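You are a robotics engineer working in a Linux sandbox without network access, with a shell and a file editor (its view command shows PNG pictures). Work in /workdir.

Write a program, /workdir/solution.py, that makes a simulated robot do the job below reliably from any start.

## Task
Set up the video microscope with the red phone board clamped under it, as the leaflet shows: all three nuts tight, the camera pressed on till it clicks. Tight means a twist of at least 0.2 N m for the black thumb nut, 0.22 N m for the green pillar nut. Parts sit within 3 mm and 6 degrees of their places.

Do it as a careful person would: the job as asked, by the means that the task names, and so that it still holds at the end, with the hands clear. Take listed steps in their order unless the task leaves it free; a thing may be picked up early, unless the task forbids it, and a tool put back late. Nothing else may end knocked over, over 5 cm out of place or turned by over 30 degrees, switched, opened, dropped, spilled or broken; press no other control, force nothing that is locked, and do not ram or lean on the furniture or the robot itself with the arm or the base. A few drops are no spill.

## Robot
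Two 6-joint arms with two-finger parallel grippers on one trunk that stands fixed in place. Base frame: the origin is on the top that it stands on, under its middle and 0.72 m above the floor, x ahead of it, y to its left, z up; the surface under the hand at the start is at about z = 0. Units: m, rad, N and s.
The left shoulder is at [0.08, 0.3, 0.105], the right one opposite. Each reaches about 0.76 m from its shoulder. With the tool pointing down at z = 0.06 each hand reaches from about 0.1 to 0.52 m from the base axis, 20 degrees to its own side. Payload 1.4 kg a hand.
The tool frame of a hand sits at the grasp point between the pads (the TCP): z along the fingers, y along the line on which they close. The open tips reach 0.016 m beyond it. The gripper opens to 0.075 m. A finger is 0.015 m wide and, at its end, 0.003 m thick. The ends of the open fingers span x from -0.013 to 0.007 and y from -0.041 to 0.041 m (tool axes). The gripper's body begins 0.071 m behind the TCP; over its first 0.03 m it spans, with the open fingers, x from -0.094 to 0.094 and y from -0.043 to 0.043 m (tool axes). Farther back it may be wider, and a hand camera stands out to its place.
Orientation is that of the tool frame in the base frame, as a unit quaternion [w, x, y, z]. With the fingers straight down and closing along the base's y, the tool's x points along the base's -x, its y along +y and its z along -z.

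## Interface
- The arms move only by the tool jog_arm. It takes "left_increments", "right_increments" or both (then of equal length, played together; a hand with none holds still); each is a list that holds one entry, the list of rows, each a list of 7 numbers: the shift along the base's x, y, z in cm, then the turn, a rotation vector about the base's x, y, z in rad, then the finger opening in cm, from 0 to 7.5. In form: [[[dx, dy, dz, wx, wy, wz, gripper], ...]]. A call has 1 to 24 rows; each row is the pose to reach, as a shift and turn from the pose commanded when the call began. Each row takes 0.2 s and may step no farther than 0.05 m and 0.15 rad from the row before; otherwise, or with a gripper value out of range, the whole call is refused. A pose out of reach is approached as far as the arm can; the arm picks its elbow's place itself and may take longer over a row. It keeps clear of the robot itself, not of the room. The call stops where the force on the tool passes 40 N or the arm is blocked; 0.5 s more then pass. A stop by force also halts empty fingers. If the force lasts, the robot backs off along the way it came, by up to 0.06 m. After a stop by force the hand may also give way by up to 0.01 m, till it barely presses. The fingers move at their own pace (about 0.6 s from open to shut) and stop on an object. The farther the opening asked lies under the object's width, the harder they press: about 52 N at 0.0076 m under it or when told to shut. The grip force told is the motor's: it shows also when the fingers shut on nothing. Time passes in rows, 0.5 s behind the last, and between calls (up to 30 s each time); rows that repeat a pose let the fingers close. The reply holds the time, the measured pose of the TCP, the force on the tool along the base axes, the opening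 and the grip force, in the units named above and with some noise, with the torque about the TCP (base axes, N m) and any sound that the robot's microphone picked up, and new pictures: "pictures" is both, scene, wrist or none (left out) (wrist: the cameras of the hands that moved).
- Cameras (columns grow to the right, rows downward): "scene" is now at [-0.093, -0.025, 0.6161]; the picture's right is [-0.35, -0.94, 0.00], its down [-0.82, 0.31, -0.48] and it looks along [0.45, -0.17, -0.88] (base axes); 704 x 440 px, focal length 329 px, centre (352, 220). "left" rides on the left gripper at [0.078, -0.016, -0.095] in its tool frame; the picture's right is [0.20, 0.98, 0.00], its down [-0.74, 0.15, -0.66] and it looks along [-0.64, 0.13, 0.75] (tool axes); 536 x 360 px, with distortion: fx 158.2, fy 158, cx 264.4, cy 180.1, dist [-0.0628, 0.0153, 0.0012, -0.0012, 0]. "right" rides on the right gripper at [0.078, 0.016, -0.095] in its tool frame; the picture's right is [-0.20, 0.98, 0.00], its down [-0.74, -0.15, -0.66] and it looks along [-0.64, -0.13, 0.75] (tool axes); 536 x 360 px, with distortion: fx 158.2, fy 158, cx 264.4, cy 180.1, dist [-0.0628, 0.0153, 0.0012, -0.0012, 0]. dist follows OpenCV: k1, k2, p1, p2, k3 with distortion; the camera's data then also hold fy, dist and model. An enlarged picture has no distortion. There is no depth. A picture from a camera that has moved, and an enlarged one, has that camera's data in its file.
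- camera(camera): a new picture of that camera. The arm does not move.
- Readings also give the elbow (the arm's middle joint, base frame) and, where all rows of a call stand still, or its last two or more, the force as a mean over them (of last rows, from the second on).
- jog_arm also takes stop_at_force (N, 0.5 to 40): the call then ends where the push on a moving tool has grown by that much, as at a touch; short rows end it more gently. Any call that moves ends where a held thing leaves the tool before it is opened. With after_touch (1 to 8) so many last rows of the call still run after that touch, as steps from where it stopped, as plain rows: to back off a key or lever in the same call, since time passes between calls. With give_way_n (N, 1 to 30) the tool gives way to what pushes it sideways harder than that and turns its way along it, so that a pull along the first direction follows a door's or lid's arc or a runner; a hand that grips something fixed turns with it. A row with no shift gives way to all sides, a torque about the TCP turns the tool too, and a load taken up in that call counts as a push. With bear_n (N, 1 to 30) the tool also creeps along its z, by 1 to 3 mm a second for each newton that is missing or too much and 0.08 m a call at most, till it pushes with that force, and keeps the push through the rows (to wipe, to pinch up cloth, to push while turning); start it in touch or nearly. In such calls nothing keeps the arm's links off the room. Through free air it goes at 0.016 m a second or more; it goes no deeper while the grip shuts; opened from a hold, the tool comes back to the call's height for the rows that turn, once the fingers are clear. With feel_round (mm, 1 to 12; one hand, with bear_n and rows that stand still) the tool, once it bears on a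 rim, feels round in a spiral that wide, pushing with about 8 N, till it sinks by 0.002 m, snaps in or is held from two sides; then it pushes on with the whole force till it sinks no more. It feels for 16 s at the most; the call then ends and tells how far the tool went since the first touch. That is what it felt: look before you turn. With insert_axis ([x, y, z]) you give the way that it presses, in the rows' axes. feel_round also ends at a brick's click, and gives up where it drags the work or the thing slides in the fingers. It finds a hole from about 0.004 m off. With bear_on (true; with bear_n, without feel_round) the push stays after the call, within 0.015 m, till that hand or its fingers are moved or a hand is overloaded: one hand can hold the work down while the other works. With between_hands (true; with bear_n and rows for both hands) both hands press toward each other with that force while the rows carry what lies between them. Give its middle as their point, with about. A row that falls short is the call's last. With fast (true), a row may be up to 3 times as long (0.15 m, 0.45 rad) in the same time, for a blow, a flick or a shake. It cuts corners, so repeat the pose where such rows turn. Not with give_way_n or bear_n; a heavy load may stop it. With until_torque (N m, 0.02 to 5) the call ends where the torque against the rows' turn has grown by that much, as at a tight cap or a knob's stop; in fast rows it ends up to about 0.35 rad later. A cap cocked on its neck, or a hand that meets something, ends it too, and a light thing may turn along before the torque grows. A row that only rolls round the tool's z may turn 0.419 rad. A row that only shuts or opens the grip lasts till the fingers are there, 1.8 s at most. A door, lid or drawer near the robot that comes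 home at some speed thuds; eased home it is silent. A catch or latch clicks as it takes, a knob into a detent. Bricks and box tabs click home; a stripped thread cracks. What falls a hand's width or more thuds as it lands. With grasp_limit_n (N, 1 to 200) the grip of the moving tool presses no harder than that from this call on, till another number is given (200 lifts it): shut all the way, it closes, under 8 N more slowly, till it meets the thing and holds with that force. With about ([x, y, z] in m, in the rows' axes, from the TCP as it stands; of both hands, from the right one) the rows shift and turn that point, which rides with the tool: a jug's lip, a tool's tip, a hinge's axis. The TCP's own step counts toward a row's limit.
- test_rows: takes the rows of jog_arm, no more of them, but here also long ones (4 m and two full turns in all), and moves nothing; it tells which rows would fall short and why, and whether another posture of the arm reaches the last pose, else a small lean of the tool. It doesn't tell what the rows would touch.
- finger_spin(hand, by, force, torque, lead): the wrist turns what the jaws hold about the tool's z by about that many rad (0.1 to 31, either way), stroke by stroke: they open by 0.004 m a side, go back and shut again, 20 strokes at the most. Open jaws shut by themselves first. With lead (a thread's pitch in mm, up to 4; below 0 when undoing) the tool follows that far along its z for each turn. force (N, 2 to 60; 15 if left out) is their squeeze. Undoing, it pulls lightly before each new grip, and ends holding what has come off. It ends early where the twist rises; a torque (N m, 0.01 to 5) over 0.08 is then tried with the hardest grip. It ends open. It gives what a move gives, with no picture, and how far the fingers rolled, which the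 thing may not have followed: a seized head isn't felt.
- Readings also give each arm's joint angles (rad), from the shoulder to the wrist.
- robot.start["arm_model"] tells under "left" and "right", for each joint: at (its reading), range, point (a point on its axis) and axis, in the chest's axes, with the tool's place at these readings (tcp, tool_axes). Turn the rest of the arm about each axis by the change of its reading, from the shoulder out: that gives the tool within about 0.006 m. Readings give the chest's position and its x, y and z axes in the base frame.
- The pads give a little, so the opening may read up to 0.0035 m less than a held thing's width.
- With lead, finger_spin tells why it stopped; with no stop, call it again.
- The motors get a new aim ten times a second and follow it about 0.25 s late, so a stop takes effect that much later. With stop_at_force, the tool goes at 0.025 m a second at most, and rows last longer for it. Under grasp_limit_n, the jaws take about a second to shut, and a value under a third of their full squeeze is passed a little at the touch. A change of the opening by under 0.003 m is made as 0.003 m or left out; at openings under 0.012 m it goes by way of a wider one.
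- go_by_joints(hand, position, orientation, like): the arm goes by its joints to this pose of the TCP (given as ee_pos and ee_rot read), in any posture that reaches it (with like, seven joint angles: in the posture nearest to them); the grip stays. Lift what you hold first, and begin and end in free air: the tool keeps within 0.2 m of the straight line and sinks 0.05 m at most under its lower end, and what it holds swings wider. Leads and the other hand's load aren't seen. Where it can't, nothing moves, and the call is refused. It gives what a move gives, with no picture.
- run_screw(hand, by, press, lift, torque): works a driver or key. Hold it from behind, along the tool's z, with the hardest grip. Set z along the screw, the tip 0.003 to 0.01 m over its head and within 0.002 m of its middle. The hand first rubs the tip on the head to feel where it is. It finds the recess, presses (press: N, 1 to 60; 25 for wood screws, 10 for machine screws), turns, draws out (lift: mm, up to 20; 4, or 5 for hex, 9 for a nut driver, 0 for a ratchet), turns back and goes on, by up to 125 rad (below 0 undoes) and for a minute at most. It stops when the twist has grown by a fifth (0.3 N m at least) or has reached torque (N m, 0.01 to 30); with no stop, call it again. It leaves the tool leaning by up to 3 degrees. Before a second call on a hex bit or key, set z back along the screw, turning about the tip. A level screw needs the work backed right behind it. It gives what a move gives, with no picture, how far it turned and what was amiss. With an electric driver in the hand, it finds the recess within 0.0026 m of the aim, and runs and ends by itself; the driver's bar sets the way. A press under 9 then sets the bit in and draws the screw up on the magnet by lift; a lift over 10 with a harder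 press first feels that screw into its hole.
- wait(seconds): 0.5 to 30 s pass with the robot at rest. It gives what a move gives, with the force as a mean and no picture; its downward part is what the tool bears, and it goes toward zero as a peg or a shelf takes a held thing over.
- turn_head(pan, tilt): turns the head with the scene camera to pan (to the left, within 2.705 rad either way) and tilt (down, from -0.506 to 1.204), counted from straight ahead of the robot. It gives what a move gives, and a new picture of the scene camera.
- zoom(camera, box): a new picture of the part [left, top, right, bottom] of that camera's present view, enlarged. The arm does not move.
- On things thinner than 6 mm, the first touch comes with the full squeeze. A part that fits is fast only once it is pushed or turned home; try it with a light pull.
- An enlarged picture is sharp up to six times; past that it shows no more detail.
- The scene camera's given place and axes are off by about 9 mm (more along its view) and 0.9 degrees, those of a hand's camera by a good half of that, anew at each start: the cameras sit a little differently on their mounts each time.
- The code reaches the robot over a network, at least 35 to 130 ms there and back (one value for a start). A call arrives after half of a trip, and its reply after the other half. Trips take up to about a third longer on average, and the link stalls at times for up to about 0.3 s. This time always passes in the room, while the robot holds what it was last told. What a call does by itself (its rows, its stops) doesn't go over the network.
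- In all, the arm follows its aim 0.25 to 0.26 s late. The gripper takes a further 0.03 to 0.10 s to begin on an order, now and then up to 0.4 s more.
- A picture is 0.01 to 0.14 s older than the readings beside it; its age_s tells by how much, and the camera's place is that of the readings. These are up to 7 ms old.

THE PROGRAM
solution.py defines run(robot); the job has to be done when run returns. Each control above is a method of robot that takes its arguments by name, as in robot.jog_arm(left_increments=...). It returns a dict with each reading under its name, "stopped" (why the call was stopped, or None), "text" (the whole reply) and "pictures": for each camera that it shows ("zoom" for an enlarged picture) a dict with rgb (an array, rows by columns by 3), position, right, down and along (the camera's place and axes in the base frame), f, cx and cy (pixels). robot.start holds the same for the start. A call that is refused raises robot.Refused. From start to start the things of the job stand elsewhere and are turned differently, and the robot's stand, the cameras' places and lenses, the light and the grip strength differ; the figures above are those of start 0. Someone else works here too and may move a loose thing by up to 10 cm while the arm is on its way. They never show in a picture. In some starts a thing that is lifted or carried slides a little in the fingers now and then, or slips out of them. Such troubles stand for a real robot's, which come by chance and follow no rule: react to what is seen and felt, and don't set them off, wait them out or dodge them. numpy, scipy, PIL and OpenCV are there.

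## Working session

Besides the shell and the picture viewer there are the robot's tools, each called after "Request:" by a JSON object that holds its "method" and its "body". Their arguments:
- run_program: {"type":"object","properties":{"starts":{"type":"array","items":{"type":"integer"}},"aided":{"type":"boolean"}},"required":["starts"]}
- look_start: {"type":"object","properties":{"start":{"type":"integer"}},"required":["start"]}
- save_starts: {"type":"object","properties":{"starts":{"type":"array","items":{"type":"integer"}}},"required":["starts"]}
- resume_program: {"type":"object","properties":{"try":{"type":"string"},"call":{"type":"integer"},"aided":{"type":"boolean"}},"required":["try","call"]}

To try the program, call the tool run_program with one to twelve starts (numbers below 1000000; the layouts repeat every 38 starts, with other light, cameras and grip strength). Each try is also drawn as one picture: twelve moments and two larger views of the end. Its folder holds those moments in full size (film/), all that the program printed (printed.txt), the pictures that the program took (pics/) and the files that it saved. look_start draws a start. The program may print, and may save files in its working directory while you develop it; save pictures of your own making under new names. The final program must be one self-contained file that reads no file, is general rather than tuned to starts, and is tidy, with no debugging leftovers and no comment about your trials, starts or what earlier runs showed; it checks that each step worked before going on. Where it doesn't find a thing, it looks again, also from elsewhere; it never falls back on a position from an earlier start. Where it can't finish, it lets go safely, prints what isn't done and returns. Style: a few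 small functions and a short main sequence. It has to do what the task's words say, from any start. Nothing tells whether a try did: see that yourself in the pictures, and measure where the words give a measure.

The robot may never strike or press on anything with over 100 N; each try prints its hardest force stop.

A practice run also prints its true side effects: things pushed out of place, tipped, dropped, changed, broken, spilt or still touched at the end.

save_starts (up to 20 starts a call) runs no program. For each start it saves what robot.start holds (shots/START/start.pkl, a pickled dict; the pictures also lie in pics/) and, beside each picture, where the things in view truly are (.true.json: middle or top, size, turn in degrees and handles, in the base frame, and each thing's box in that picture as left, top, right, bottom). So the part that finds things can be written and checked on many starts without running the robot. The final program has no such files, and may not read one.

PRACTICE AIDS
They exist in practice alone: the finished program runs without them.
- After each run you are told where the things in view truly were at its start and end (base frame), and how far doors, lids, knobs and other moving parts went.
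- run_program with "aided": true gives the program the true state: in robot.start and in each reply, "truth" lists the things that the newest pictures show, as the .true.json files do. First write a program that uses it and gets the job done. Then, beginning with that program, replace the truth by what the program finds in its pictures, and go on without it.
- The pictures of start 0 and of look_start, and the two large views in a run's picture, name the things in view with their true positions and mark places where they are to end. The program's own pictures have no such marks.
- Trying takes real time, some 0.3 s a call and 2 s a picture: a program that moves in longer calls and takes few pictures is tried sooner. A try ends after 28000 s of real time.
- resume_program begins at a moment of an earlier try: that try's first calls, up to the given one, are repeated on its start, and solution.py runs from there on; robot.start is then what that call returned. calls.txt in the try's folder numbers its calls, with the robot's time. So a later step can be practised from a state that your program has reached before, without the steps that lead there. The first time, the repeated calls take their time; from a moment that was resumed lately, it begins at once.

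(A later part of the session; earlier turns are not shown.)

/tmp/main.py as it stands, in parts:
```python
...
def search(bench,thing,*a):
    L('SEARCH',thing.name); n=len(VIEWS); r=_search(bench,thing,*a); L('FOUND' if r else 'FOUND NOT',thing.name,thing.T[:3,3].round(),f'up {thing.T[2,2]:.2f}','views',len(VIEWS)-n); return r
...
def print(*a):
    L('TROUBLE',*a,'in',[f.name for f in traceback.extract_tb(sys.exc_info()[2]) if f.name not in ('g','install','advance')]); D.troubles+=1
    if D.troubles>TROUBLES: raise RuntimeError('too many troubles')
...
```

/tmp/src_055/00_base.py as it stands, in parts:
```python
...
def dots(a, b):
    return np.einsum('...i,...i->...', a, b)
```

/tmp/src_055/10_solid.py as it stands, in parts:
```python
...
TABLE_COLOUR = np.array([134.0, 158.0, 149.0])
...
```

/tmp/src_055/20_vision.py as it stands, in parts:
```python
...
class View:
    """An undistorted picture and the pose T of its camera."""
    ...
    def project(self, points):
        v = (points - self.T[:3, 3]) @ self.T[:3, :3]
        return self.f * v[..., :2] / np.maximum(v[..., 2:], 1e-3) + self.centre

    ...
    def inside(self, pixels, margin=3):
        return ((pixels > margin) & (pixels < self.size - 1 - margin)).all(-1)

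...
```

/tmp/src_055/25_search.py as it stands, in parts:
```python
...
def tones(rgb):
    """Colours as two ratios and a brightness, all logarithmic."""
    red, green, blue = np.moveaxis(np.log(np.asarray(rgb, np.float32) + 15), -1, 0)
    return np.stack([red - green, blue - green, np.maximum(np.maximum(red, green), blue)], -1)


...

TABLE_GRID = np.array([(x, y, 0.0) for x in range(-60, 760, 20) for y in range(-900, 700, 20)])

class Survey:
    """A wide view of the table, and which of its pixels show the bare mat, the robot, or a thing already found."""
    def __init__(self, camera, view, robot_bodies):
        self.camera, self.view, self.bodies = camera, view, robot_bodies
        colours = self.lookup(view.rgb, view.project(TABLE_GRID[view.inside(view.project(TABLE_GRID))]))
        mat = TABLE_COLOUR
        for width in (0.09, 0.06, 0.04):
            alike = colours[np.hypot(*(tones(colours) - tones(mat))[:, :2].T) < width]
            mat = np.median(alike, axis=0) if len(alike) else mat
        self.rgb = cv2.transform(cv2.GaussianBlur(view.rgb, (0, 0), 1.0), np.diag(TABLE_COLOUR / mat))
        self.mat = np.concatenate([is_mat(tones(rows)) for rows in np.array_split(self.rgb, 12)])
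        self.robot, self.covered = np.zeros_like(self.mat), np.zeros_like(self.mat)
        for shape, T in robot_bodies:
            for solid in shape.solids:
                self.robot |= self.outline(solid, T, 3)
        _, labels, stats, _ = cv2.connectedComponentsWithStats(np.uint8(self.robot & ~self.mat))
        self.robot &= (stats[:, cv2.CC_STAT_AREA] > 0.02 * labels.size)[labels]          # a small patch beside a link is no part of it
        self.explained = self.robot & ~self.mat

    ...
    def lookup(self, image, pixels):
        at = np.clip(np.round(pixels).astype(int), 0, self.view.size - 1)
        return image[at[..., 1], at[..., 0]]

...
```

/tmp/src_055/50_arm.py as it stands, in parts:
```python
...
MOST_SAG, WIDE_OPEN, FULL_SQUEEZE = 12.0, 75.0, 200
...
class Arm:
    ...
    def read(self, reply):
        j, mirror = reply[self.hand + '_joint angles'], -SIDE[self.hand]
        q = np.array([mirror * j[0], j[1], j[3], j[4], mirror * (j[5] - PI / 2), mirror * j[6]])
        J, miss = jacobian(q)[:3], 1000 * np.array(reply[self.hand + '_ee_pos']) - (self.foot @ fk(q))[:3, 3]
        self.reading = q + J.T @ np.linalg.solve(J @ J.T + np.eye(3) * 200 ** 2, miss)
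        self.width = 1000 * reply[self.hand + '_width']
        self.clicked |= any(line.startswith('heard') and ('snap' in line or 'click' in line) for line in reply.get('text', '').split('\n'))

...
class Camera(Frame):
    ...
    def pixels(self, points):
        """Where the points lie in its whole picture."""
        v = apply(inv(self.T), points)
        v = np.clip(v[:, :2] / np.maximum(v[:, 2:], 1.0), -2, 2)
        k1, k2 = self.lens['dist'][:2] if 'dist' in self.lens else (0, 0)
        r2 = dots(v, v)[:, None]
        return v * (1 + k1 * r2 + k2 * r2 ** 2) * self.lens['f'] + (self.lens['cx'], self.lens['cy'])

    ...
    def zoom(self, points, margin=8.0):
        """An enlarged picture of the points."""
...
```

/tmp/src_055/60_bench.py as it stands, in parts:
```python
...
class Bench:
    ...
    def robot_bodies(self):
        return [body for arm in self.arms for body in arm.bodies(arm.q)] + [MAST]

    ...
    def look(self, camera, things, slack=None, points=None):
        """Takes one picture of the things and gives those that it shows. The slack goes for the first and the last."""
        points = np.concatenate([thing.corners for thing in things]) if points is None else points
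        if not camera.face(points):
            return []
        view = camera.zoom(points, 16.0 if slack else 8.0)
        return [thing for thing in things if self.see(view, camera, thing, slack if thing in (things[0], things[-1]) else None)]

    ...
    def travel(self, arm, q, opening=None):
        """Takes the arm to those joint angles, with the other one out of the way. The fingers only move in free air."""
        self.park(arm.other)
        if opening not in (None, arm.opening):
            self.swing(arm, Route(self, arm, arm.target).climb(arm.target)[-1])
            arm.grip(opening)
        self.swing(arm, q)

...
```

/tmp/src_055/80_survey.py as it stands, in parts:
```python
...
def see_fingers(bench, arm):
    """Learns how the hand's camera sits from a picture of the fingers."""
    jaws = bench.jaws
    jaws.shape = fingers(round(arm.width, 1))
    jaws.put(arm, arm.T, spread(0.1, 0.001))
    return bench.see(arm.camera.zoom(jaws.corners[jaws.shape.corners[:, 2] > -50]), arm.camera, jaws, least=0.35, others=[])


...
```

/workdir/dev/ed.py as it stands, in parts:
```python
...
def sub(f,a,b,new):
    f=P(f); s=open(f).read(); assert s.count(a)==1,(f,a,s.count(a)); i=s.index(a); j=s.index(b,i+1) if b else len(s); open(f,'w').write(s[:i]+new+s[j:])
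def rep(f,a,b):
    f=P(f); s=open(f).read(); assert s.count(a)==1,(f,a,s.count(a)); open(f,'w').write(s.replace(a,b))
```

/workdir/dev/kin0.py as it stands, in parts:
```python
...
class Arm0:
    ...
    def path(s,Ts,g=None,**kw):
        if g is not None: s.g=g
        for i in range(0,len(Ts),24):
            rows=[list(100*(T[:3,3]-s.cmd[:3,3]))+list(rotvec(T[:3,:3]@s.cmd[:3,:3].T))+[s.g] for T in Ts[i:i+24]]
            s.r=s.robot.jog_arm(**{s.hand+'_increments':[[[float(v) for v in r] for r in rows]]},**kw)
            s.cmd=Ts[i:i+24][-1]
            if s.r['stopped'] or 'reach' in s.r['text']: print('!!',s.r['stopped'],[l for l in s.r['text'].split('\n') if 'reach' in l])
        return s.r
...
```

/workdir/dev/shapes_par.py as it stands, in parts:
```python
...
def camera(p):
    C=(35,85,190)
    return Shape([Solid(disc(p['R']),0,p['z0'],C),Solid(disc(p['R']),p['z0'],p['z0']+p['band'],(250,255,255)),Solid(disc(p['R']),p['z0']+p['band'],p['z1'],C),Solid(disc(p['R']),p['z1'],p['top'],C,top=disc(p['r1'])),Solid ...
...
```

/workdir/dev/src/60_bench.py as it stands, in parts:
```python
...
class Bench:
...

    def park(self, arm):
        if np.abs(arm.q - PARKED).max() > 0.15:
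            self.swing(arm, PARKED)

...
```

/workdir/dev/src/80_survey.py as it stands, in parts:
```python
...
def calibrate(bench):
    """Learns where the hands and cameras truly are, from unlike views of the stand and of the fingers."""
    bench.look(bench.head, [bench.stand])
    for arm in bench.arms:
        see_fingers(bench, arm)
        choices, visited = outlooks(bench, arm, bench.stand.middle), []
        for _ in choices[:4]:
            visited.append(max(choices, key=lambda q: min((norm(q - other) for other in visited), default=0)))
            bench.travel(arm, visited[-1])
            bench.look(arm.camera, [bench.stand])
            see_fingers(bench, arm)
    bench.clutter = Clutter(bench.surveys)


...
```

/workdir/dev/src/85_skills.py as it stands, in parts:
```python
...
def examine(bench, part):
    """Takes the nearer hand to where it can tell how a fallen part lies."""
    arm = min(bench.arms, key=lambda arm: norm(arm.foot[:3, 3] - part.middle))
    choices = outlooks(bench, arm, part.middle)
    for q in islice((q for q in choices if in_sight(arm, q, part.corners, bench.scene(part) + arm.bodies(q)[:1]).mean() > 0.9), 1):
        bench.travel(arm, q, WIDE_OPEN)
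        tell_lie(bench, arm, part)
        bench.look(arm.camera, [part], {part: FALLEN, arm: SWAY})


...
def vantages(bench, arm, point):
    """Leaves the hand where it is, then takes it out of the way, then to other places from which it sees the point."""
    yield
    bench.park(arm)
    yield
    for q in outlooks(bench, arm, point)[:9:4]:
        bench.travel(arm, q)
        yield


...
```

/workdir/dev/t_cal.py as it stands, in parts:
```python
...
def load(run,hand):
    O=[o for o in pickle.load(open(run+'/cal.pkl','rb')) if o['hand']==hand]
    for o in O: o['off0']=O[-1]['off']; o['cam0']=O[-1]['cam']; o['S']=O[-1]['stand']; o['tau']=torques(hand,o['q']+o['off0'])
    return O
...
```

```bash
cd /workdir && cat > /tmp/e1.py <<'E'
exec(open('/workdir/dev/ed.py').read())
rep('25','''TABLE_GRID = np.array(''','''def mat_colour(colours):
    """The colour that the mat has in this light and camera: the commonest one whose hue is near the usual."""
    colours = np.r_[[TABLE_COLOUR], colours]
    hues = (tones(colours) - tones(TABLE_COLOUR))[:, :2] + (0.01, 0.05)
    alike = cdist(hues[::4], hues) < 0.045
    return np.median(colours[alike[np.argmax(alike.sum(1) * np.exp(-dots(hues, hues)[::4] / 0.012))]], axis=0)


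TABLE_GRID = np.array(''')
sub('25','''        colours = self.lookup(view.rgb, view.project(TABLE_GRID[''','''        self.rgb = cv2.transform''','''        pixels = view.project(TABLE_GRID)
        mat = mat_colour(self.lookup(view.rgb, pixels[view.inside(pixels)]))
''')
rep('60','''    def park(self, arm):''','''    def visit(self, arm, q, opening=None):
        """Travels there if it can, and tells whether it did."""
        with suppress(Trouble):
            self.travel(arm, q, opening)
            return True
        return False

    def park(self, arm):''')
rep('80','''            bench.travel(arm, visited[-1])
            bench.look(arm.camera, [bench.stand])
            see_fingers(bench, arm)''','''            if bench.visit(arm, visited[-1]):
                bench.look(arm.camera, [bench.stand])
                see_fingers(bench, arm)''')
rep('80','''        bench.travel(arm, q, WIDE_OPEN)
        yield Survey(arm.camera, arm.camera.zoom(points, 50), bench.robot_bodies())''','''        if bench.visit(arm, q, WIDE_OPEN):
            yield Survey(arm.camera, arm.camera.zoom(points, 50), bench.robot_bodies())''')
rep('80','''            bench.travel(arm, q)
            yield Survey(head,''','''            if bench.visit(arm, q):
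                yield Survey(head,''')
rep('85','''        bench.travel(arm, q)
        yield
''','''        if bench.visit(arm, q):
            yield
''')
E
cat dev/ed.py; python3 /tmp/e1.py; sed -n 18,48p dev/src/25_search.py
cat > /tmp/m46.py <<'E'
import sys,glob
sys.argv=['x']
src=open('/workdir/dev/t_find.py').read().split("if __name__")[0]
exec(src)
n=0
for run in sorted(glob.glob('runs/05[2-5]*_start*'),reverse=True):
    if not os.path.exists(run+'/views.pkl'): continue
    try: o=pickle.load(open(run+'/views.pkl','rb'))
    except Exception: continue
    for k,v in enumerate(o):
        T=v['T']
        V=View(dict(rgb=cv2.imdecode(v['rgb'],1)[:,:,::-1].copy(),f=v['f'],cx=v['centre'][0]+.5,cy=v['centre'][1]+.5,position=T[:3,3]/1000,right=T[:3,0],down=T[:3,1],along=T[:3,2]))
        px=V.project(TABLE_GRID); px=px[V.inside(px)].astype(int)
        colours=V.rgb[px[:,1],px[:,0]]
        mat=TABLE_COLOUR
        for width in (0.09,0.06,0.04):
            alike = colours[np.hypot(*(tones(colours) - tones(mat))[:, :2].T) < width]
            mat = np.median(alike, axis=0) if len(alike) else mat
        new=mat_colour(colours); n+=1
        d=tones(new)-tones(mat)
        if np.hypot(*d[:2])>0.02 or abs(d[2])>0.08: print(run[5:],k,v.get('cam'),len(colours),'old',(tones(mat)-tones(TABLE_COLOUR)).round(2),'new',(tones(new)-tones(TABLE_COLOUR)).round(2))
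print(n)
E
OMP_NUM_THREADS=1 python3 /tmp/m46.py
```

```text
def P(f): return f if '/' in f else next(__import__('glob').iglob('/workdir/dev/src/'+f+'*'))
def sub(f,a,b,new):
    f=P(f); s=open(f).read(); assert s.count(a)==1,(f,a,s.count(a)); i=s.index(a); j=s.index(b,i+1) if b else len(s); open(f,'w').write(s[:i]+new+s[j:])
def rep(f,a,b):
    f=P(f); s=open(f).read(); assert s.count(a)==1,(f,a,s.count(a)); open(f,'w').write(s.replace(a,b))
def is_mat(seen):
    d = seen - tones(TABLE_COLOUR)
    return (np.hypot(d[..., 0], d[..., 1]) < 0.075) & (d[..., 2] > -0.9) & (d[..., 2] < 0.4)


def mat_colour(colours):
    """The colour that the mat has in this light and camera: the commonest one whose hue is near the usual."""
    colours = np.r_[[TABLE_COLOUR], colours]
    hues = (tones(colours) - tones(TABLE_COLOUR))[:, :2] + (0.01, 0.05)
    alike = cdist(hues[::4], hues) < 0.045
    return np.median(colours[alike[np.argmax(alike.sum(1) * np.exp(-dots(hues, hues)[::4] / 0.012))]], axis=0)


TABLE_GRID = np.array([(x, y, 0.0) for x in range(-60, 760, 20) for y in range(-900, 700, 20)])


class Survey:
    """A wide view of the table, and which of its pixels show the bare mat, the robot, or a thing already found."""

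    def __init__(self, camera, view, robot_bodies):
        self.camera, self.view, self.bodies = camera, view, robot_bodies
        pixels = view.project(TABLE_GRID)
        mat = mat_colour(self.lookup(view.rgb, pixels[view.inside(pixels)]))
        self.rgb = cv2.transform(cv2.GaussianBlur(view.rgb, (0, 0), 1.0), np.diag(TABLE_COLOUR / mat))
        self.mat = np.concatenate([is_mat(tones(rows)) for rows in np.array_split(self.rgb, 12)])
        self.robot, self.covered = np.zeros_like(self.mat), np.zeros_like(self.mat)
        for shape, T in robot_bodies:
            for solid in shape.solids:
                self.robot |= self.outline(solid, T, 3)
        _, labels, stats, _ = cv2.connectedComponentsWithStats(np.uint8(self.robot & ~self.mat))
        self.robot &= (stats[:, cv2.CC_STAT_AREA] > 0.02 * labels.size)[labels]          # a small patch beside a link is no part of it
055_start44 0 scene 2168 old [ 0.04 -0.07 -0.39] new [-0.01 -0.12 -0.08]
054_start46 13 left 1290 old [ 0.08  0.05 -1.15] new [-0.03 -0.02 -0.25]
054_start41 0 scene 2207 old [ 0.01 -0.   -0.03] new [ 0.06 -0.13 -0.03]
054_start41 6 scene 1540 old [0. 0. 0.] new [ 0.07 -0.13  0.06]
054_start40 10 left 95 old [-0.03 -0.05 -0.26] new [-0.05 -0.06 -0.28]
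054_start40 17 left 819 old [-0.05 -0.04 -0.16] new [ 0.14  0.   -0.11]
053_start74 4 scene 2815 old [-0.01 -0.01  0.03] new [ 0.05 -0.12  0.01]
053_start74 8 scene 2105 old [ 0.04  0.04 -0.62] new [ 0.05 -0.12 -0.06]
053_start74 9 left 322 old [ 0.06 -0.05 -0.88] new [-0.01 -0.11  0.02]
053_start74 11 left 212 old [-0.08 -0.01 -0.18] new [-0.01 -0.12  0.01]
053_start74 13 left 267 old [ 0.07 -0.05 -0.99] new [-0.01 -0.12 -0.04]
053_start74 16 left 444 old [ 0.06  0.06 -0.48] new [-0.01 -0.12 -0.04]
053_start74 17 right 147 old [ 0.08 -0.01 -0.48] new [ 0.01 -0.11 -0.2 ]
053_start74 19 right 308 old [ 0.11 -0.05 -0.7 ] new [ 0.01 -0.11  0.05]
053_start74 20 left 815 old [ 0.08 -0.02 -0.77] new [-0.01 -0.13 -0.02]
053_start74 21 right 949 old [ 0.05 -0.08 -0.14] new [ 0.   -0.12  0.06]
053_start74 24 scene 2420 old [ 0.08 -0.06 -0.31] new [ 0.05 -0.12  0.02]
053_start74 25 scene 1659 old [-0.02  0.01 -0.36] new [ 0.05 -0.11  0.13]
053_start74 26 scene 2107 old [ 0.01  0.01 -0.37] new [ 0.05 -0.12 -0.04]
053_start74 29 left 153 old [0. 0. 0.] new [-0.01 -0.13  0.02]
053_start74 31 left 226 old [ 0.07 -0.05 -1.03] new [-0.   -0.11  0.13]
053_start74 34 left 86 old [-0.02 -0.14  0.01] new [-0.02 -0.12 -0.02]
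053_start74 37 right 222 old [0. 0. 0.] new [ 0.01 -0.13 -0.08]
053_start74 40 scene 2420 old [ 0.08  0.03 -0.3 ] new [ 0.05 -0.11  0.02]
053_start74 41 scene 1651 old [ 0.04 -0.02 -0.07] new [ 0.05 -0.1   0.13]
053_start74 42 scene 2104 old [ 0.11 -0.03 -1.2 ] new [ 0.05 -0.12 -0.05]
053_start74 44 left 146 old [ 0.05 -0.04 -0.96] new [-0.01 -0.12 -0.08]
053_start74 46 left 64 old [-0.01 -0.12 -0.35] new [ 0.01 -0.11 -0.32]
053_start74 48 left 438 old [ 0.08 -0.05 -1.06] new [ 0.   -0.11 -0.03]
053_start74 49 left 158 old [-0.02 -0.12 -0.04] new [-0.03 -0.11 -0.15]
053_start74 50 left 207 old [0. 0. 0.] new [-0.01 -0.13 -0.02]
053_start74 51 left 83 old [ 0.03  0.05 -1.32] new [-0.01 -0.11 -0.09]
053_start74 52 right 178 old [ 0.06 -0.03 -1.06] new [-0.   -0.14 -0.18]
052_start34 2 right 389 old [ 0.02 -0.   -0.59] new [-0.07 -0.03 -0.19]
318
```

```bash
cd /workdir && sed -i 's|\[::4\] / 0.012))\]\]|[::4] / 0.007))]]|' dev/src/25_search.py && grep -n "0.007" dev/src/25_search.py && OMP_NUM_THREADS=1 python3 /tmp/m46.py | grep -v start74; (OMP_NUM_THREADS=1 python3 dev/t_find.py runs/055_start44 runs/053_start74 & OMP_NUM_THREADS=1 python3 dev/t_find.py runs/054_start41 runs/054_start50; wait)
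```

```text
28:    return np.median(colours[alike[np.argmax(alike.sum(1) * np.exp(-dots(hues, hues)[::4] / 0.007))]], axis=0)
055_start44 0 scene 2168 old [ 0.04 -0.07 -0.39] new [-0.01 -0.12 -0.08]
054_start46 13 left 1290 old [ 0.08  0.05 -1.15] new [-0.03 -0.02 -0.25]
054_start41 0 scene 2207 old [ 0.01 -0.   -0.03] new [ 0.06 -0.13 -0.02]
054_start41 6 scene 1540 old [0. 0. 0.] new [ 0.07 -0.13  0.06]
054_start40 10 left 95 old [-0.03 -0.05 -0.26] new [-0.05 -0.06 -0.28]
054_start40 17 left 819 old [-0.05 -0.04 -0.16] new [ 0.14  0.   -0.11]
052_start34 2 right 389 old [ 0.02 -0.   -0.59] new [-0.07 -0.03 -0.19]
318
055_start44 79s crad 64?, boar 61?, clam 74?, clam 44?, thum 72?, thum 19!MISSED, long 67?, lamp 71?, oran 63?, focu 52?, brac 77?, wash 79?, gree 70?, lens 67?, came 56?, moni 71?
054_start41 83s crad 87?, boar 67?, clam 73?, clam 33!MISSED, thum 71?, thum 67?, long 61?, lamp 75?, oran 60?, focu 59?, brac 39!MISSED, wash 78?, gree 67?, lens 68?, came 34!MISSED, moni 72?
053_start74 88s crad 90?, boar 63?, clam 73?, clam 73?, thum 78?, thum 11!MISSED, long 68?, lamp 80?, oran 63?, focu 56?, brac 73?, wash 68?, gree 69?, lens 66?, came 55?, moni 64?
054_start50 86s crad 78?, boar 68?, clam 74?, clam 31!MISSED, thum 73?, thum 70?, long 56?, lamp 46?, oran 67?, focu 48?, brac 72?, wash 77?, gree 69?, lens 64?, came 52?, moni 69?
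```

```bash
cd /workdir && grep -H MISSING runs/05[345]_start*/dbg.txt | sed 's/runs.//; s/.dbg.txt.*MISSING//' | grep -v '\[\]'; python3 - <<'E'
import pickle,cv2,numpy as np
o=pickle.load(open('/workdir/runs/054_start40/views.pkl','rb'))
im=cv2.imdecode(o[17]['rgb'],1); cv2.imwrite('/workdir/m.png',im)
E
```

```text
053_start112 ['right thumb nut']
053_start59 ['monitor']
053_start60 ['blue camera']
053_start66 ['right gold clamp', 'green nut']
053_start67 ['right gold clamp']
053_start74 ['right thumb nut', 'monitor']
054_start150 ['right thumb nut']
054_start40 ['right thumb nut']
054_start41 ['right gold clamp', 'blue camera']
054_start43 ['focus arm', 'monitor bracket']
054_start46 ['right gold clamp', 'washer']
054_start50 ['right gold clamp']
055_start44 ['left gold clamp', 'right gold clamp', 'right thumb nut', 'long spacer', 'focus arm', 'monitor bracket', 'green nut', 'zoom lens', 'blue camera']
055_start45 ['monitor bracket']
055_start49 ['right thumb nut']
055_start51 ['washer']
055_start53 ['right thumb nut']
```

View /workdir/m.png

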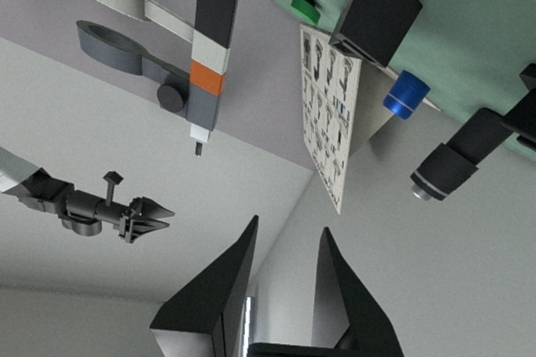

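```bash
cd /workdir && python3 dev/sum.py 055 2>/dev/null | cut -c1-1500 | grep -A6 -E "start(42|45|49)" | head -40
```

```text
055_start42 STAND [ 275. -136.] 0 
  cradl@54 l0t20 ok taps3  |board r0t10  |clamp r0t30  |clamp l0t30  |thumb l0t30 
  thumb@319 l0t40 !348 the right thumb nut slipped out of the fingers in [deliver, screw_down, send, send, send] BAD (-4.0 -0.8 -2.9) 
  thumb@361 r0t30 !367 the right thumb nut is not where it was in [fetch, make_sure] BAD (0.0 -0.0 0.0) SEARCH right thumb nut FOUND right thumb nut [ 180. -201.   19.] up -0.96 views 1 
  thumb@392 r0t0 ok taps2 
  long@503 l0t62 !508 the long spacer is not where it was in [fetch, make_sure] SEARCH long spacer FOUND long spacer [166. -22.  -0.] up 1.00 views 1 
  long@511 r0t40d72 fell70 ok 
--
055_start45 MISSING ['monitor bracket'] SEARCH monitor bracket FOUND monitor bracket [ 107. -432.    0.] up 1.00 views 2 STAND [ 275. -187.] 0  |cradl r0t0  |board r0t0  |clamp l1t30  |clamp r0t0  |thumb r0t0  |thumb l0t40 
  long@434 l0t58d24 rock fell22 ok 
  lamp@489 r0t58 !498 the ring lamp is not where it was in [fetch, make_sure] SEARCH ring lamp FOUND ring lamp [ 475. -182.   -0.] up 1.00 views 2 
  lamp@507 r0t20d60 fell58 ok 
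  orang@548 r0t20d36 fell35 ok 
  focus@593 r0t40 rock ok 
  brack@642 r0t0 STOP  |brack l0t58  |washe r0t-30 
--
055_start49 MISSING ['right thumb nut'] SEARCH right thumb nut FOUND right thumb nut [579. 282.  -0.] up 1.00 views 8 STAND [277.  15.] 0  |cradl l0t-10  |board l0t0  |clamp l0t20 
  clamp@258 l0t10 ok taps3  |thumb l0t30 
  thumb@386 l0t20 ok taps2 
  long@489 r0t62 rock ok 
  lamp@550 l1t30 STOP far#372s(-0.4 1.8 -1.8 )  |lamp r4t30 
  orang@628 l0t30d36 fell35 ok 
  focus@673 r0t30 rock ok taps17 
```

```bash
cd /workdir && awk -F'[][ ]' '$2>=332 && $2<=362' runs/055_start42/dbg.txt | grep -v "see#" | cut -c1-220 | head -50; echo; grep -n "focus" runs/055_start49/dbg.txt | grep -v see# | cut -c1-200| head -8; awk -F'[][ ]' '$2>=690 && $2<=790' runs/055_start49/dbg.txt | grep -v "see#" | cut -c1-200 | head -70
```

```text
[333 640s] attend 377 mm 73 deg
[338 645s]   settle l 1 calls, miss (-0.9 0.4 -0.2 | -0.0 0.2 0.2) F [-0.3 -2.9  0. ] sag 
[344 654s] WIGGLE thumb hop (-6.0 1.3 8.6 | 0.1 1.3 -0.4) level 13.2 rest 6.5 F [0.1 0.1 1.6]
[345 656s] FELT (-6.6 0.0 7.9 | -0.3 1.0 -0.4) F [-0.7 -1.1  3.4]
[348 663s]     screw_down: off (0.9 -2.1 4.5 | 0.1 -0.9 -73.8) aim [-0.8  0.1 -4.9] F [-0.1  1.5 -1.1] T [0.01 0.09 0.07] w 5.2
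[348 663s] TROUBLE the right thumb nut slipped out of the fingers; trying again in ['deliver', 'screw_down', 'send', 'send', 'send']
[349 664s]   grip (39.2,) width 39.2 squeeze 0.1
[361 682s] RESULT right thumb nut False (-4.0 -0.8 -2.9 | 1.1 -1.6 -0.0)
[361 682s] ===== right thumb nut right pinch 0 tilt 30 drop 0 sweep 120 cost 0.9  from [ 271. -202.   27.] cpu 2 LEAN 0.00 j3 -0.018

711:[673 1295s] ===== focus arm right pinch 0 tilt 30 drop 0 sweep 0 cost 1.9  from [ 176. -106.   -0.] cpu 2 LEAN 0.00 j3 0.093
741:[705 1349s] WIGGLE focus ros (-4.8 -6.4 62.3 | -0.3 0.2 0.0) level 59.5 rest 0.0 F [1.9 2.1 5.7]
742:[708 1358s] WIGGLE focus hop (-3.8 -5.9 62.3 | -0.6 -0.2 -0.2) level 59.5 rest 0.0 F [1.3 2.2 6.5]
752:[717 1369s] WIGGLE focus ros (-5.0 -5.8 62.2 | -0.2 0.2 -0.2) level 59.5 rest 0.0 F [1.  1.6 2.6]
753:[720 1378s] WIGGLE focus hop (-5.5 -5.8 62.1 | -0.6 0.3 0.1) level 59.5 rest 0.0 F [0.8 0.7 3.5]
754:[723 1387s] WIGGLE focus ros (-6.3 -5.7 62.0 | -0.4 0.2 -0.0) level 59.5 rest 0.0 F [ 0.  -0.2  3.5]
764:[732 1398s] WIGGLE focus hop (-2.8 -6.4 62.2 | -0.5 -0.1 0.1) level 59.5 rest 0.0 F [0.9 0.8 4.2]
765:[735 1407s] WIGGLE focus ros (-5.5 -5.7 62.6 | -0.9 0.3 0.0) level 59.5 rest 0.0 F [-0.2  1.6  4.5]
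[697 1340s]   settle r 3 calls, miss (3.2 5.0 -0.1 | 1.1 -0.9 0.1) F [ 0.4  0.8 -0.3] sag [-3. -9.  0. 39. -1. -4.]
[705 1349s] WIGGLE focus ros (-4.8 -6.4 62.3 | -0.3 0.2 0.0) level 59.5 rest 0.0 F [1.9 2.1 5.7]
[708 1358s] WIGGLE focus hop (-3.8 -5.9 62.3 | -0.6 -0.2 -0.2) level 59.5 rest 0.0 F [1.3 2.2 6.5]
[717 1369s] WIGGLE focus ros (-5.0 -5.8 62.2 | -0.2 0.2 -0.2) level 59.5 rest 0.0 F [1.  1.6 2.6]
[720 1378s] WIGGLE focus hop (-5.5 -5.8 62.1 | -0.6 0.3 0.1) level 59.5 rest 0.0 F [0.8 0.7 3.5]
[723 1387s] WIGGLE focus ros (-6.3 -5.7 62.0 | -0.4 0.2 -0.0) level 59.5 rest 0.0 F [ 0.  -0.2  3.5]
[732 1398s] WIGGLE focus hop (-2.8 -6.4 62.2 | -0.5 -0.1 0.1) level 59.5 rest 0.0 F [0.9 0.8 4.2]
[735 1407s] WIGGLE focus ros (-5.5 -5.7 62.6 | -0.9 0.3 0.0) level 59.5 rest 0.0 F [-0.2  1.6  4.5]
[738 1416s] WIGGLE focus hop (-5.0 -7.2 62.3 | -0.4 0.0 -0.0) level 59.5 rest 0.0 F [0.4 0.8 4.4]
[747 1427s] WIGGLE focus ros (-4.6 -6.1 62.3 | -0.5 0.2 0.1) level 59.5 rest 0.0 F [1.4 1.8 5.8]
[750 1436s] WIGGLE focus hop (-5.2 -6.1 62.3 | -0.5 -0.3 -0.2) level 59.5 rest 0.0 F [0.9 0.8 3.1]
[753 1445s] WIGGLE focus ros (-4.9 -6.9 62.3 | -0.1 0.4 0.0) level 59.5 rest 0.0 F [0.  0.6 5.2]
[762 1455s] WIGGLE focus hop (-4.9 -3.7 62.9 | -0.5 0.3 0.2) level 59.5 rest 0.0 F [1.7 3.4 4.5]
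[765 1464s] WIGGLE focus ros (-6.2 -5.6 62.3 | -0.2 -0.1 -0.0) level 59.5 rest 0.0 F [0.2 1.3 4.2]
[768 1474s] WIGGLE focus hop (-3.8 -6.0 62.5 | -0.1 0.5 -0.2) level 59.5 rest 0.0 F [-0.3  0.7  4.6]
[777 1484s] WIGGLE focus ros (-6.3 -4.5 62.6 | -0.6 -0.0 -0.1) level 59.5 rest 0.0 F [0.7 0.3 4.7]
[780 1494s] WIGGLE focus hop (-5.6 -6.4 62.1 | 0.1 0.1 0.0) level 59.5 rest 0.0 F [-1.9 -1.5  0.5]
[783 1503s] WIGGLE focus ros (0.2 -0.3 50.7 | -0.9 0.8 -0.1) level 59.5 rest 0.0 F [1.3 2.7 0. ]
[784 1504s]     slide: off (-0.5 -0.0 38.7 | -1.2 1.1 -0.2) aim [ 0.5 -0.5  2. ] F [ 0.4 -2.2 -5.1] T  w 29.6
[785 1506s]     slide: off (-0.5 0.5 31.4 | -1.2 1.0 -0.4) aim [ 0.  -0.5 -2.7] F [1.1 1.1 1.7] T  w 29.6
[786 1508s]     slide: off (-0.8 0.7 26.3 | -1.3 0.8 -0.4) aim [ 0.5 -0.3 -4.9] F [1.8 1.5 1.1] T  w 29.6
[787 1509s]     slide: off (-0.7 0.7 22.1 | -1.2 0.7 -0.4) aim [-0.   0.1 -5.8] F [1.4 1.8 1. ] T  w 29.6
[788 1510s]     slide: off (-0.2 0.0 19.0 | -1.1 0.6 -0.4) aim [-0.5  0.7 -6.8] F [2.1 2.7 4.1] T  w 29.6
[789 1515s] ROCK focus ros (-1.3 0.4 13.8 | -1.3 1.2 -0.6) level 59.5 rest 0.0 F [ 2.1  2.  -0.7]
[790 1517s]     slide: off (-0.2 -0.6 3.1 | -1.6 1.4 -0.9) aim [-1.2  0.8  0.7] F [ 0.2 -0.3 -2.5] T  w 29.6
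```

```bash
cd /workdir && awk -F'[][ ]' '$2>=680 && $2<=706' runs/055_start49/dbg.txt | cut -c1-200 | head -40; cat dev/src/30_kin.py | head -30; ls runs/055_start49 | grep -v jpg | head -30; sed -n 695,708p runs/055_start49/calls.txt | cut -c1-200
```

```text
[680 1312s] see#435 r focus arm: ok sc 0.66 n 412 moved (-0.2 -0.0 0.2 | 0.0 -0.1 -0.1) sd (1.3 1.2 0.5 | 0.3 0.3 1.2) px/mm 2.3
[682 1318s]   settle r 2 calls, miss (0.5 0.7 -0.1 | -0.1 -0.2 -0.2) F [ 0.6  0.5 -0.3] sag [-5. -6.  4.  0. -4. -5.]
[683 1319s]   grip (0, 200) width 29.6 squeeze 49.7
[685 1320s] see#436 r focus arm: ok sc 0.72 n 455 moved (0.2 0.2 -0.0 | -0.1 -0.2 0.2) sd (0.7 0.8 1.0 | 0.9 0.8 0.4) px/mm 2.4
[686 1320s] see#437 s focus arm: ok sc 0.78 n 324 moved (-0.1 -0.5 -0.5 | -0.1 0.0 0.7) sd (1.0 1.0 0.6 | 0.3 0.4 0.5) px/mm 2.7
[686 1320s] in hand (0.4 -0.0 -0.4 | 0.1 0.0 -0.2)
[688 1331s] attend 393 mm 22 deg
[689 1331s] see#438 l stand: ok sc 0.89 n 212 moved (1.0 1.7 -1.3 | 0.1 -0.0 -0.1) sd (4.7 3.6 2.9 | 0.5 0.6 0.5) px/mm 1.2
[690 1331s] see#439 s stand: ok sc 0.96 n 457 moved (0.0 -0.0 -0.0 | -0.0 -0.0 0.1) sd (0.2 0.2 0.2 | 0.2 0.2 0.2) px/mm 1.5
[691 1331s] see#440 r focus arm: ok sc 0.90 n 454 moved (0.2 0.2 -0.0 | 0.0 -0.2 0.2) sd (0.6 0.3 0.6 | 0.3 0.8 0.3) px/mm 2.4
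[692 1331s] see#441 r stand: ok sc 0.93 n 32 moved (0.0 -0.7 0.6 | 0.3 0.1 -0.2) sd (3.6 4.2 1.9 | 0.6 0.5 0.5) px/mm 1.9
[692 1331s] see#442 r focus arm: ok sc 0.89 n 451 moved (0.0 0.1 0.0 | 0.0 -0.0 0.1) sd (0.2 0.2 0.3 | 0.3 0.3 0.2) px/mm 2.4
[693 1331s] see#443 l stand: ok sc 0.70 n 73 moved (0.7 1.4 1.9 | 0.4 0.2 0.3) sd (0.2 0.5 0.5 | 0.2 0.2 0.2) px/mm 2.4
[693 1331s] see#444 l focus arm: ok sc 0.75 n 402 moved (0.2 -2.1 0.5 | 0.3 -0.3 -0.1) sd (1.1 0.6 1.6 | 0.3 0.3 0.3) px/mm 2.6
[694 1331s] see#445 s stand: ok sc 0.99 n 66 moved (-0.1 -0.0 -0.0 | -0.1 0.1 -0.1) sd (0.2 0.2 0.2 | 0.2 0.2 0.2) px/mm 2.3
[694 1331s] see#446 s focus arm: ok sc 0.89 n 161 moved (0.3 -0.1 0.2 | -0.2 0.1 0.1) sd (0.3 0.3 0.3 | 0.2 0.2 0.2) px/mm 2.9
[697 1340s]   settle r 3 calls, miss (3.2 5.0 -0.1 | 1.1 -0.9 0.1) F [ 0.4  0.8 -0.3] sag [-3. -9.  0. 39. -1. -4.]
[698 1340s] see#447 l stand: ok sc 0.87 n 222 moved (0.1 -0.3 -1.0 | -0.0 -0.1 -0.2) sd (1.2 1.2 0.8 | 0.2 0.2 0.3) px/mm 1.2
[699 1340s] see#448 s stand: ok sc 0.96 n 458 moved (0.0 0.0 -0.0 | -0.0 -0.0 0.1) sd (0.2 0.2 0.2 | 0.2 0.2 0.2) px/mm 1.5
[700 1340s] see#449 r focus arm: ok sc 0.90 n 461 moved (-0.1 0.2 -0.0 | 0.0 0.1 0.1) sd (0.6 0.3 0.6 | 0.3 0.7 0.3) px/mm 2.4
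[701 1340s] see#450 r stand: ok sc 0.93 n 35 moved (-2.3 1.3 0.1 | 0.2 0.1 0.3) sd (1.3 1.4 0.6 | 0.3 0.2 0.3) px/mm 1.9
[701 1340s] see#451 r focus arm: ok sc 0.89 n 461 moved (-0.0 0.1 0.0 | -0.0 0.0 0.1) sd (0.2 0.2 0.3 | 0.2 0.3 0.2) px/mm 2.4
[702 1340s] see#452 l stand: ok sc 0.72 n 73 moved (-0.2 -0.2 -0.4 | -0.2 -0.1 -0.0) sd (0.2 0.3 0.3 | 0.2 0.2 0.2) px/mm 2.6
[702 1340s] see#453 l focus arm: ok sc 0.74 n 428 moved (-0.2 -0.4 -1.2 | 0.2 0.1 0.1) sd (0.5 0.5 0.5 | 0.2 0.2 0.3) px/mm 2.7
[703 1340s] see#454 s stand: ok sc 0.97 n 79 moved (-0.1 -0.0 -0.0 | -0.0 0.1 -0.0) sd (0.2 0.2 0.2 | 0.2 0.2 0.2) px/mm 2.4
[703 1340s] see#455 s focus arm: ok sc 0.93 n 151 moved (0.2 0.0 0.2 | -0.1 0.0 -0.1) sd (0.3 0.3 0.3 | 0.2 0.2 0.2) px/mm 3.0
[705 1349s] WIGGLE focus ros (-4.8 -6.4 62.3 | -0.3 0.2 0.0) level 59.5 rest 0.0 F [1.9 2.1 5.7]
# ---------------------------------------------------------------- kinematics

SIDE = {'left': 1, 'right': -1}
SHOULDER, UPPER_ARM, FOREARM, FOREARM_BEND, WRIST, HAND = 105.0, 264.0, 252.2, 0.2405, 74.0, np.array([44.0, 0.0, 166.3])
Q_LOW = np.array([-2.58, -1.535, 0.035, -1.535, -1.535, -2.059])
Q_HIGH = np.array([2.58, 2.059, 3.054, 1.535, 1.535, 2.059])
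LEVERAGE = np.repeat([1.0, 160.0], 3)             # weighs a turn of the tool against a shift


def links(q):
    """The shoulder, elbow, wrist and hand points, and the tool's pose, at these joint angles, as seen from the arm's foot."""
    R = rz(q[0])
    shoulder = SHOULDER * UP + 20 * R[:, 0]
    elbow = shoulder + UPPER_ARM * (R @ ry(q[1])[:, 2])
    wrist = elbow + FOREARM * (R @ ry(q[1] + q[2] - FOREARM_BEND)[:, 2])
    R = R @ ry(q[1] + q[2] + q[3])
    root = wrist + WRIST * R[:, 2]
    R = R @ rx(q[4]) @ rz(q[5])
    return shoulder, elbow, wrist, root, pose(root + R @ HAND, R)


def fk(q):
    return links(q)[4]


def ik(T):
    """Joint angles for that tool pose (limits are not checked), or None out of reach."""
    w = T[:3, 3] - T[:3, :3] @ HAND - SHOULDER * UP
    turn = math.atan2(w[1], w[0])
    M = rz(-turn) @ T[:3, :3]
calls.txt
ck_0_100.z
ck_10_799.z
ck_11_864.z
ck_12_908.z
ck_13_1004.z
ck_14_1057.z
ck_15_1110.z
ck_1_139.z
ck_2_213.z
ck_3_258.z
ck_4_302.z
ck_5_386.z
ck_6_489.z
ck_7_550.z
ck_8_628.z
ck_9_673.z
ck_end_1151.z
dbg.txt
film
film.png
obs.pkl
pics
printed.txt
solution.py
views.pkl
695 1334.7 s jog_arm
696 1337.1 s jog_arm
697 1339.5 s jog_arm
698 1339.7 s zoom
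699 1339.8 s zoom
700 1340.1 s zoom
701 1340.3 s zoom
702 1340.5 s zoom
703 1340.9 s zoom
704 1343.9 s jog_arm
705 1349.2 s jog_arm
706 1350.6 s jog_arm
707 1353.0 s jog_arm
708 1358.3 s jog_arm
```

```bash
cd /workdir && cat /tmp/v10.py; cat dev/ck.py | head -30; grep -n "def L\b\|def L(" -A3 dev/exp/dbg.py | head; grep -n "settle" dev/exp/dbg.py | cut -c1-300
```

```text
import sys; B=sys.argv[1:]; sys.argv=['x']
exec(open('/workdir/dev/t_why.py').read().replace('B=sys.argv[1:]','B0=B; B=[]'))
r=Rob(); r.start=pickle.load(open('/workdir/shots/0/start.pkl','rb'))
b,_,parts=restore(r,base64.b64encode(open(B0[0],'rb').read())); p=parts[int(B0[1])]
for a in b.arms: a.reading=a.aim=PARKED-a.offset
t=time.time(); x=choose(b,p); builtins.print(plan_str(x.part,x),x.part.name,x.stopover is not None and x.stopover[:3,3],b.least_room,time.time()-t)
exec(open('/workdir/dev/lib.py').read())
os.chdir('/tmp'); exec(open('/workdir/dev/exp/dbg.py').read()); os.chdir('/workdir')
class Rob: pass
def load_ck(f): return restore(Rob(),base64.b64encode(open(f,'rb').read()))
def load_obs(run):
    out=[]
    with open(run+'/obs.pkl','rb') as f:
        while True:
            try: o=pickle.load(f)
            except EOFError: break
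            C=o['C']; o['view']=View(dict(rgb=cv2.imdecode(o['jpg'],1),f=o['f'],cx=o['centre'][0]+.5,cy=o['centre'][1]+.5,position=C[:3,3]/1000,right=C[:3,0],down=C[:3,1],along=C[:3,2]))
            o['others']=[(SHAPES[n] if isinstance(n,str) else fingers(round(n[1]),n[2]),U) for n,U in o['others'] if isinstance(n,str) or 0<=n[1]<80]; out.append(o)
    return out
def big(view,items,others=(),up=2,gamma=1):
    im=cv2.resize(np.clip(255*(np.clip(view.rgb,0,255)/255)**gamma,0,255).astype('u1')[:,:,::-1],None,fx=up,fy=up,interpolation=cv2.INTER_CUBIC)
    for shape,T in items:
        e=Edges(view,shape,T,others)
        if not len(e.local): continue
        px,off,w=e.peaks(T,5); good=(w*np.exp(-0.5*(off/1.3)**2)).max(1)>0.3
        for u,g in zip((px+.5)*up-.5,good): cv2.circle(im,(int(round(u[0])),int(round(u[1]))),1,(0,255,0) if g else (0,0,255),-1)
    return im
5:def L(*a): D.log.write(f'[{D.calls} {D.t:.0f}s] '+' '.join(map(str,a))+'\n'); D.log.flush()
6-class Spy:
7-    def __init__(s,r): s.__dict__['r']=r
8-    def __getattr__(s,k):
117:_settle=Arm.settle
118:def settle(self,T,*a,**k):
119:    n=D.calls; r=_settle(self,T,*a,**k); L('  settle',self.hand[0],D.calls-n,'calls, miss',fmt(gap(T,self.T)),'F',self.force,'sag',(1000*self.sag).round() if self.sag.any() else ''); return r
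120:Arm.settle=settle
```

```bash
cd /workdir && grep -h "settle . 3 calls" runs/05[3-5]_start*/dbg.txt | awk '{print}' | python3 -c "
import sys,re
n=0
for l in sys.stdin:
    m=re.search(r'miss \((\S+) (\S+) (\S+)',l); v=[float(x) for x in m.groups()]; n+=1
    if (v[0]**2+v[1]**2+v[2]**2)**.5>2.5: print(l.strip()[:150])
print(n)"; grep -h "settle . " runs/05[3-5]_start*/dbg.txt | wc -l; python3 - <<'E'
import pickle
s=pickle.load(open('/workdir/shots/0/start.pkl','rb'))
for j in s['arm_model']['left']['joints'] if 'joints' in s['arm_model']['left'] else []: print(j['range'])
print(s['arm_model']['left'].keys())
E
```

```text
[422 866s]   settle r 3 calls, miss (-1.0 -1.3 -2.5 | 0.0 0.3 -0.1) F [-1.1  1.4 -0.6] sag [-0. -1. -4. -2. -1.  4.]
[914 1712s]   settle l 3 calls, miss (-0.3 0.5 -6.6 | 0.3 0.5 0.1) F [-0.2  0.1 -0.4] sag [ -5.   9. -22.  13.   3.   5.]
[358 676s]   settle r 3 calls, miss (-0.9 1.8 1.9 | 0.2 -0.0 0.3) F [-0.4  0.1 -0.1] sag [-0. -1. -0. -3. -3. 15.]
[994 1960s]   settle l 3 calls, miss (-1.1 0.9 -2.5 | 0.4 0.2 0.1) F [ 0.9 -1.5 -1.5] sag [ -1.   9. -40.   2.   2.  -3.]
[1010 1982s]   settle l 3 calls, miss (-1.2 -0.3 -3.9 | 0.2 0.4 -0.1) F [ 0.9  0.1 -1.1] sag [ -3. -11. -15.   1.  -6.  -3.]
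[1037 2023s]   settle l 3 calls, miss (-0.3 -0.1 -4.2 | 0.4 0.4 0.2) F [ 0.7 -0.5 -1. ] sag [ -1.   3. -32.   1.   0.  -3.]
[696 1353s]   settle l 3 calls, miss (-0.8 -0.4 2.9 | -0.3 -0.3 -0.2) F [-0.3  0.3 -0.9] sag [ -7.  -4. -16.  10.  -1.  -8.]
[1000 1953s]   settle l 3 calls, miss (0.7 -0.1 -4.7 | 0.4 0.3 0.2) F [-0.2 -0.9 -0.8] sag [ -3.  -9. -12.  -2.   6.   2.]
[844 1630s]   settle r 3 calls, miss (3.0 -1.9 2.4 | -0.4 -1.0 0.2) F [0.6 2.  2.4] sag [  2.  12.   0. -16. -35.  23.]
[1184 2303s]   settle l 3 calls, miss (0.1 1.9 -3.8 | 0.9 0.5 0.4) F [ 0.3 -0.4 -0.9] sag [  5.  -2. -14. -14.  20.   4.]
[172 238s]   settle l 3 calls, miss (-0.7 0.8 -2.3 | 0.4 0.0 -0.1) F [-0.9 -0.1 -0.6] sag [ 0. -3.  1. -8. -1.  1.]
[617 1177s]   settle r 3 calls, miss (-0.4 -1.5 2.7 | -0.4 -0.1 0.1) F [1.1 0.5 3.4] sag [-0. 17.  2. -0. -4. 14.]
[621 1184s]   settle r 3 calls, miss (-1.9 -0.3 3.3 | -0.3 0.3 -0.2) F [-0.6  0.3  6.2] sag [  3.  26.   3. -14. -15.   6.]
[540 1035s]   settle l 3 calls, miss (-0.9 0.3 -2.9 | 0.4 0.3 -0.1) F [-0.1 -1.2 -0.5] sag [ -0. -10.   9. -16.   3.   4.]
[973 1829s]   settle l 3 calls, miss (-0.7 1.2 2.3 | -0.1 -0.2 0.1) F [ 1.4 -2.  -0.1] sag [ -4.   7. -27.   2.   9.   1.]
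[866 1755s]   settle l 3 calls, miss (0.6 -0.3 -2.9 | 0.4 0.3 -0.2) F [-0.8  0.  -0.9] sag [ -2.  -8.   9. -18.   3.   3.]
[1079 2181s]   settle r 3 calls, miss (0.8 -0.2 3.1 | 0.1 -0.1 0.0) F [-1.  -0.7  0.3] sag [  2.   8.  -8.  -2.   8. -11.]
[1083 2188s]   settle r 3 calls, miss (-0.6 -1.5 -3.7 | 0.0 0.1 -0.0) F [-0.3 -0.3  0.2] sag [  3.   7. -19.   6.   6. -12.]
[899 1658s]   settle r 3 calls, miss (-0.1 0.2 3.0 | 0.3 -0.1 -0.1) F [-0.2 -0.8 -0.3] sag [-1.  2. -9.  2.  0.  8.]
[479 834s]   settle l 3 calls, miss (0.4 1.2 -4.2 | 0.5 0.1 -0.1) F [ 0.4  0.4 -0.3] sag [-1. -2. -5. -4. -5.  4.]
[984 1833s]   settle l 3 calls, miss (-0.4 1.6 -3.5 | 0.5 0.5 -0.1) F [-0.5  0.6 -1.8] sag [ -2.  -2. -15. -15.   2.   6.]
[359 668s]   settle r 3 calls, miss (0.4 -0.7 -2.5 | -0.1 0.3 0.1) F [ 1.2  1.2 -0.3] sag [  4.   1. -11.   7.   8.   7.]
[1029 1976s]   settle l 3 calls, miss (-0.6 0.3 -2.7 | 0.3 0.4 -0.1) F [-0.9 -0.1 -2.7] sag [ -1.  -4. -23.   9.  10.  14.]
[419 879s]   settle l 3 calls, miss (-0.4 1.8 -1.9 | 0.4 0.3 0.1) F [ 0.2 -0.5 -0.6] sag [-8. -0. -7.  6. -6. -1.]
[1018 2033s]   settle l 3 calls, miss (1.0 -0.3 -3.2 | 0.2 0.4 0.2) F [ 1.  -0.9 -0.7] sag [ -7.  -8. -12.  -6.   2.   9.]
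[1064 2104s]   settle l 3 calls, miss (-1.3 2.2 -6.0 | 1.3 0.7 0.1) F [ 0.8 -0.6  0.5] sag [  2.  -2. -11. -26.  13. -15.]
[688 1396s]   settle l 3 calls, miss (0.4 -0.4 -2.9 | 0.5 0.2 -0.0) F [-2.5  2.4 -2.3] sag [ -2. -13.  15. -20.   2.  -2.]
[143 241s]   settle r 3 calls, miss (-0.3 -1.5 -2.8 | -0.4 0.1 0.1) F [-0.4 -1.  -0.8] sag [ 1.  0. -4. -0. -1.  3.]
[379 703s]   settle r 3 calls, miss (-0.9 -1.5 -3.9 | -0.4 0.4 0.0) F [0.2 1.  0.3] sag [  0.   2. -12.   3.   5.   9.]
[476 964s]   settle r 3 calls, miss (-0.3 -0.8 -2.5 | -0.2 0.1 0.1) F [-0.9 -0.5 -0.8] sag [ 0.  2. -4. -2.  3. 13.]
[975 1855s]   settle r 3 calls, miss (-0.9 -1.9 -3.0 | -0.8 0.2 0.0) F [ 0.9  0.2 -1.5] sag [ -2.  -5.  -6. -25.   3.  -4.]
[697 1340s]   settle r 3 calls, miss (3.2 5.0 -0.1 | 1.1 -0.9 0.1) F [ 0.4  0.8 -0.3] sag [-3. -9.  0. 39. -1. -4.]
[729 1347s]   settle l 3 calls, miss (-0.8 1.2 -2.6 | 0.0 0.2 0.1) F [-0.4  0.1 -0.6] sag [ -1.   8. -15.   4.  -7.   7.]
[512 997s]   settle r 3 calls, miss (-0.5 2.3 1.1 | -0.0 0.1 0.1) F [1.6 4.6 0.2] sag [  2. -12.  16. -11.   3.  -3.]
[906 1720s]   settle l 3 calls, miss (-0.1 -0.3 -3.2 | -0.0 0.2 -0.1) F [-0.9  0.6 -0.4] sag [ -0.  -1.  -6. -14.  10. -22.]
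299
1699
dict_keys(['at', 'range', 'point', 'axis', 'slides', 'tcp', 'tool_axes'])
```

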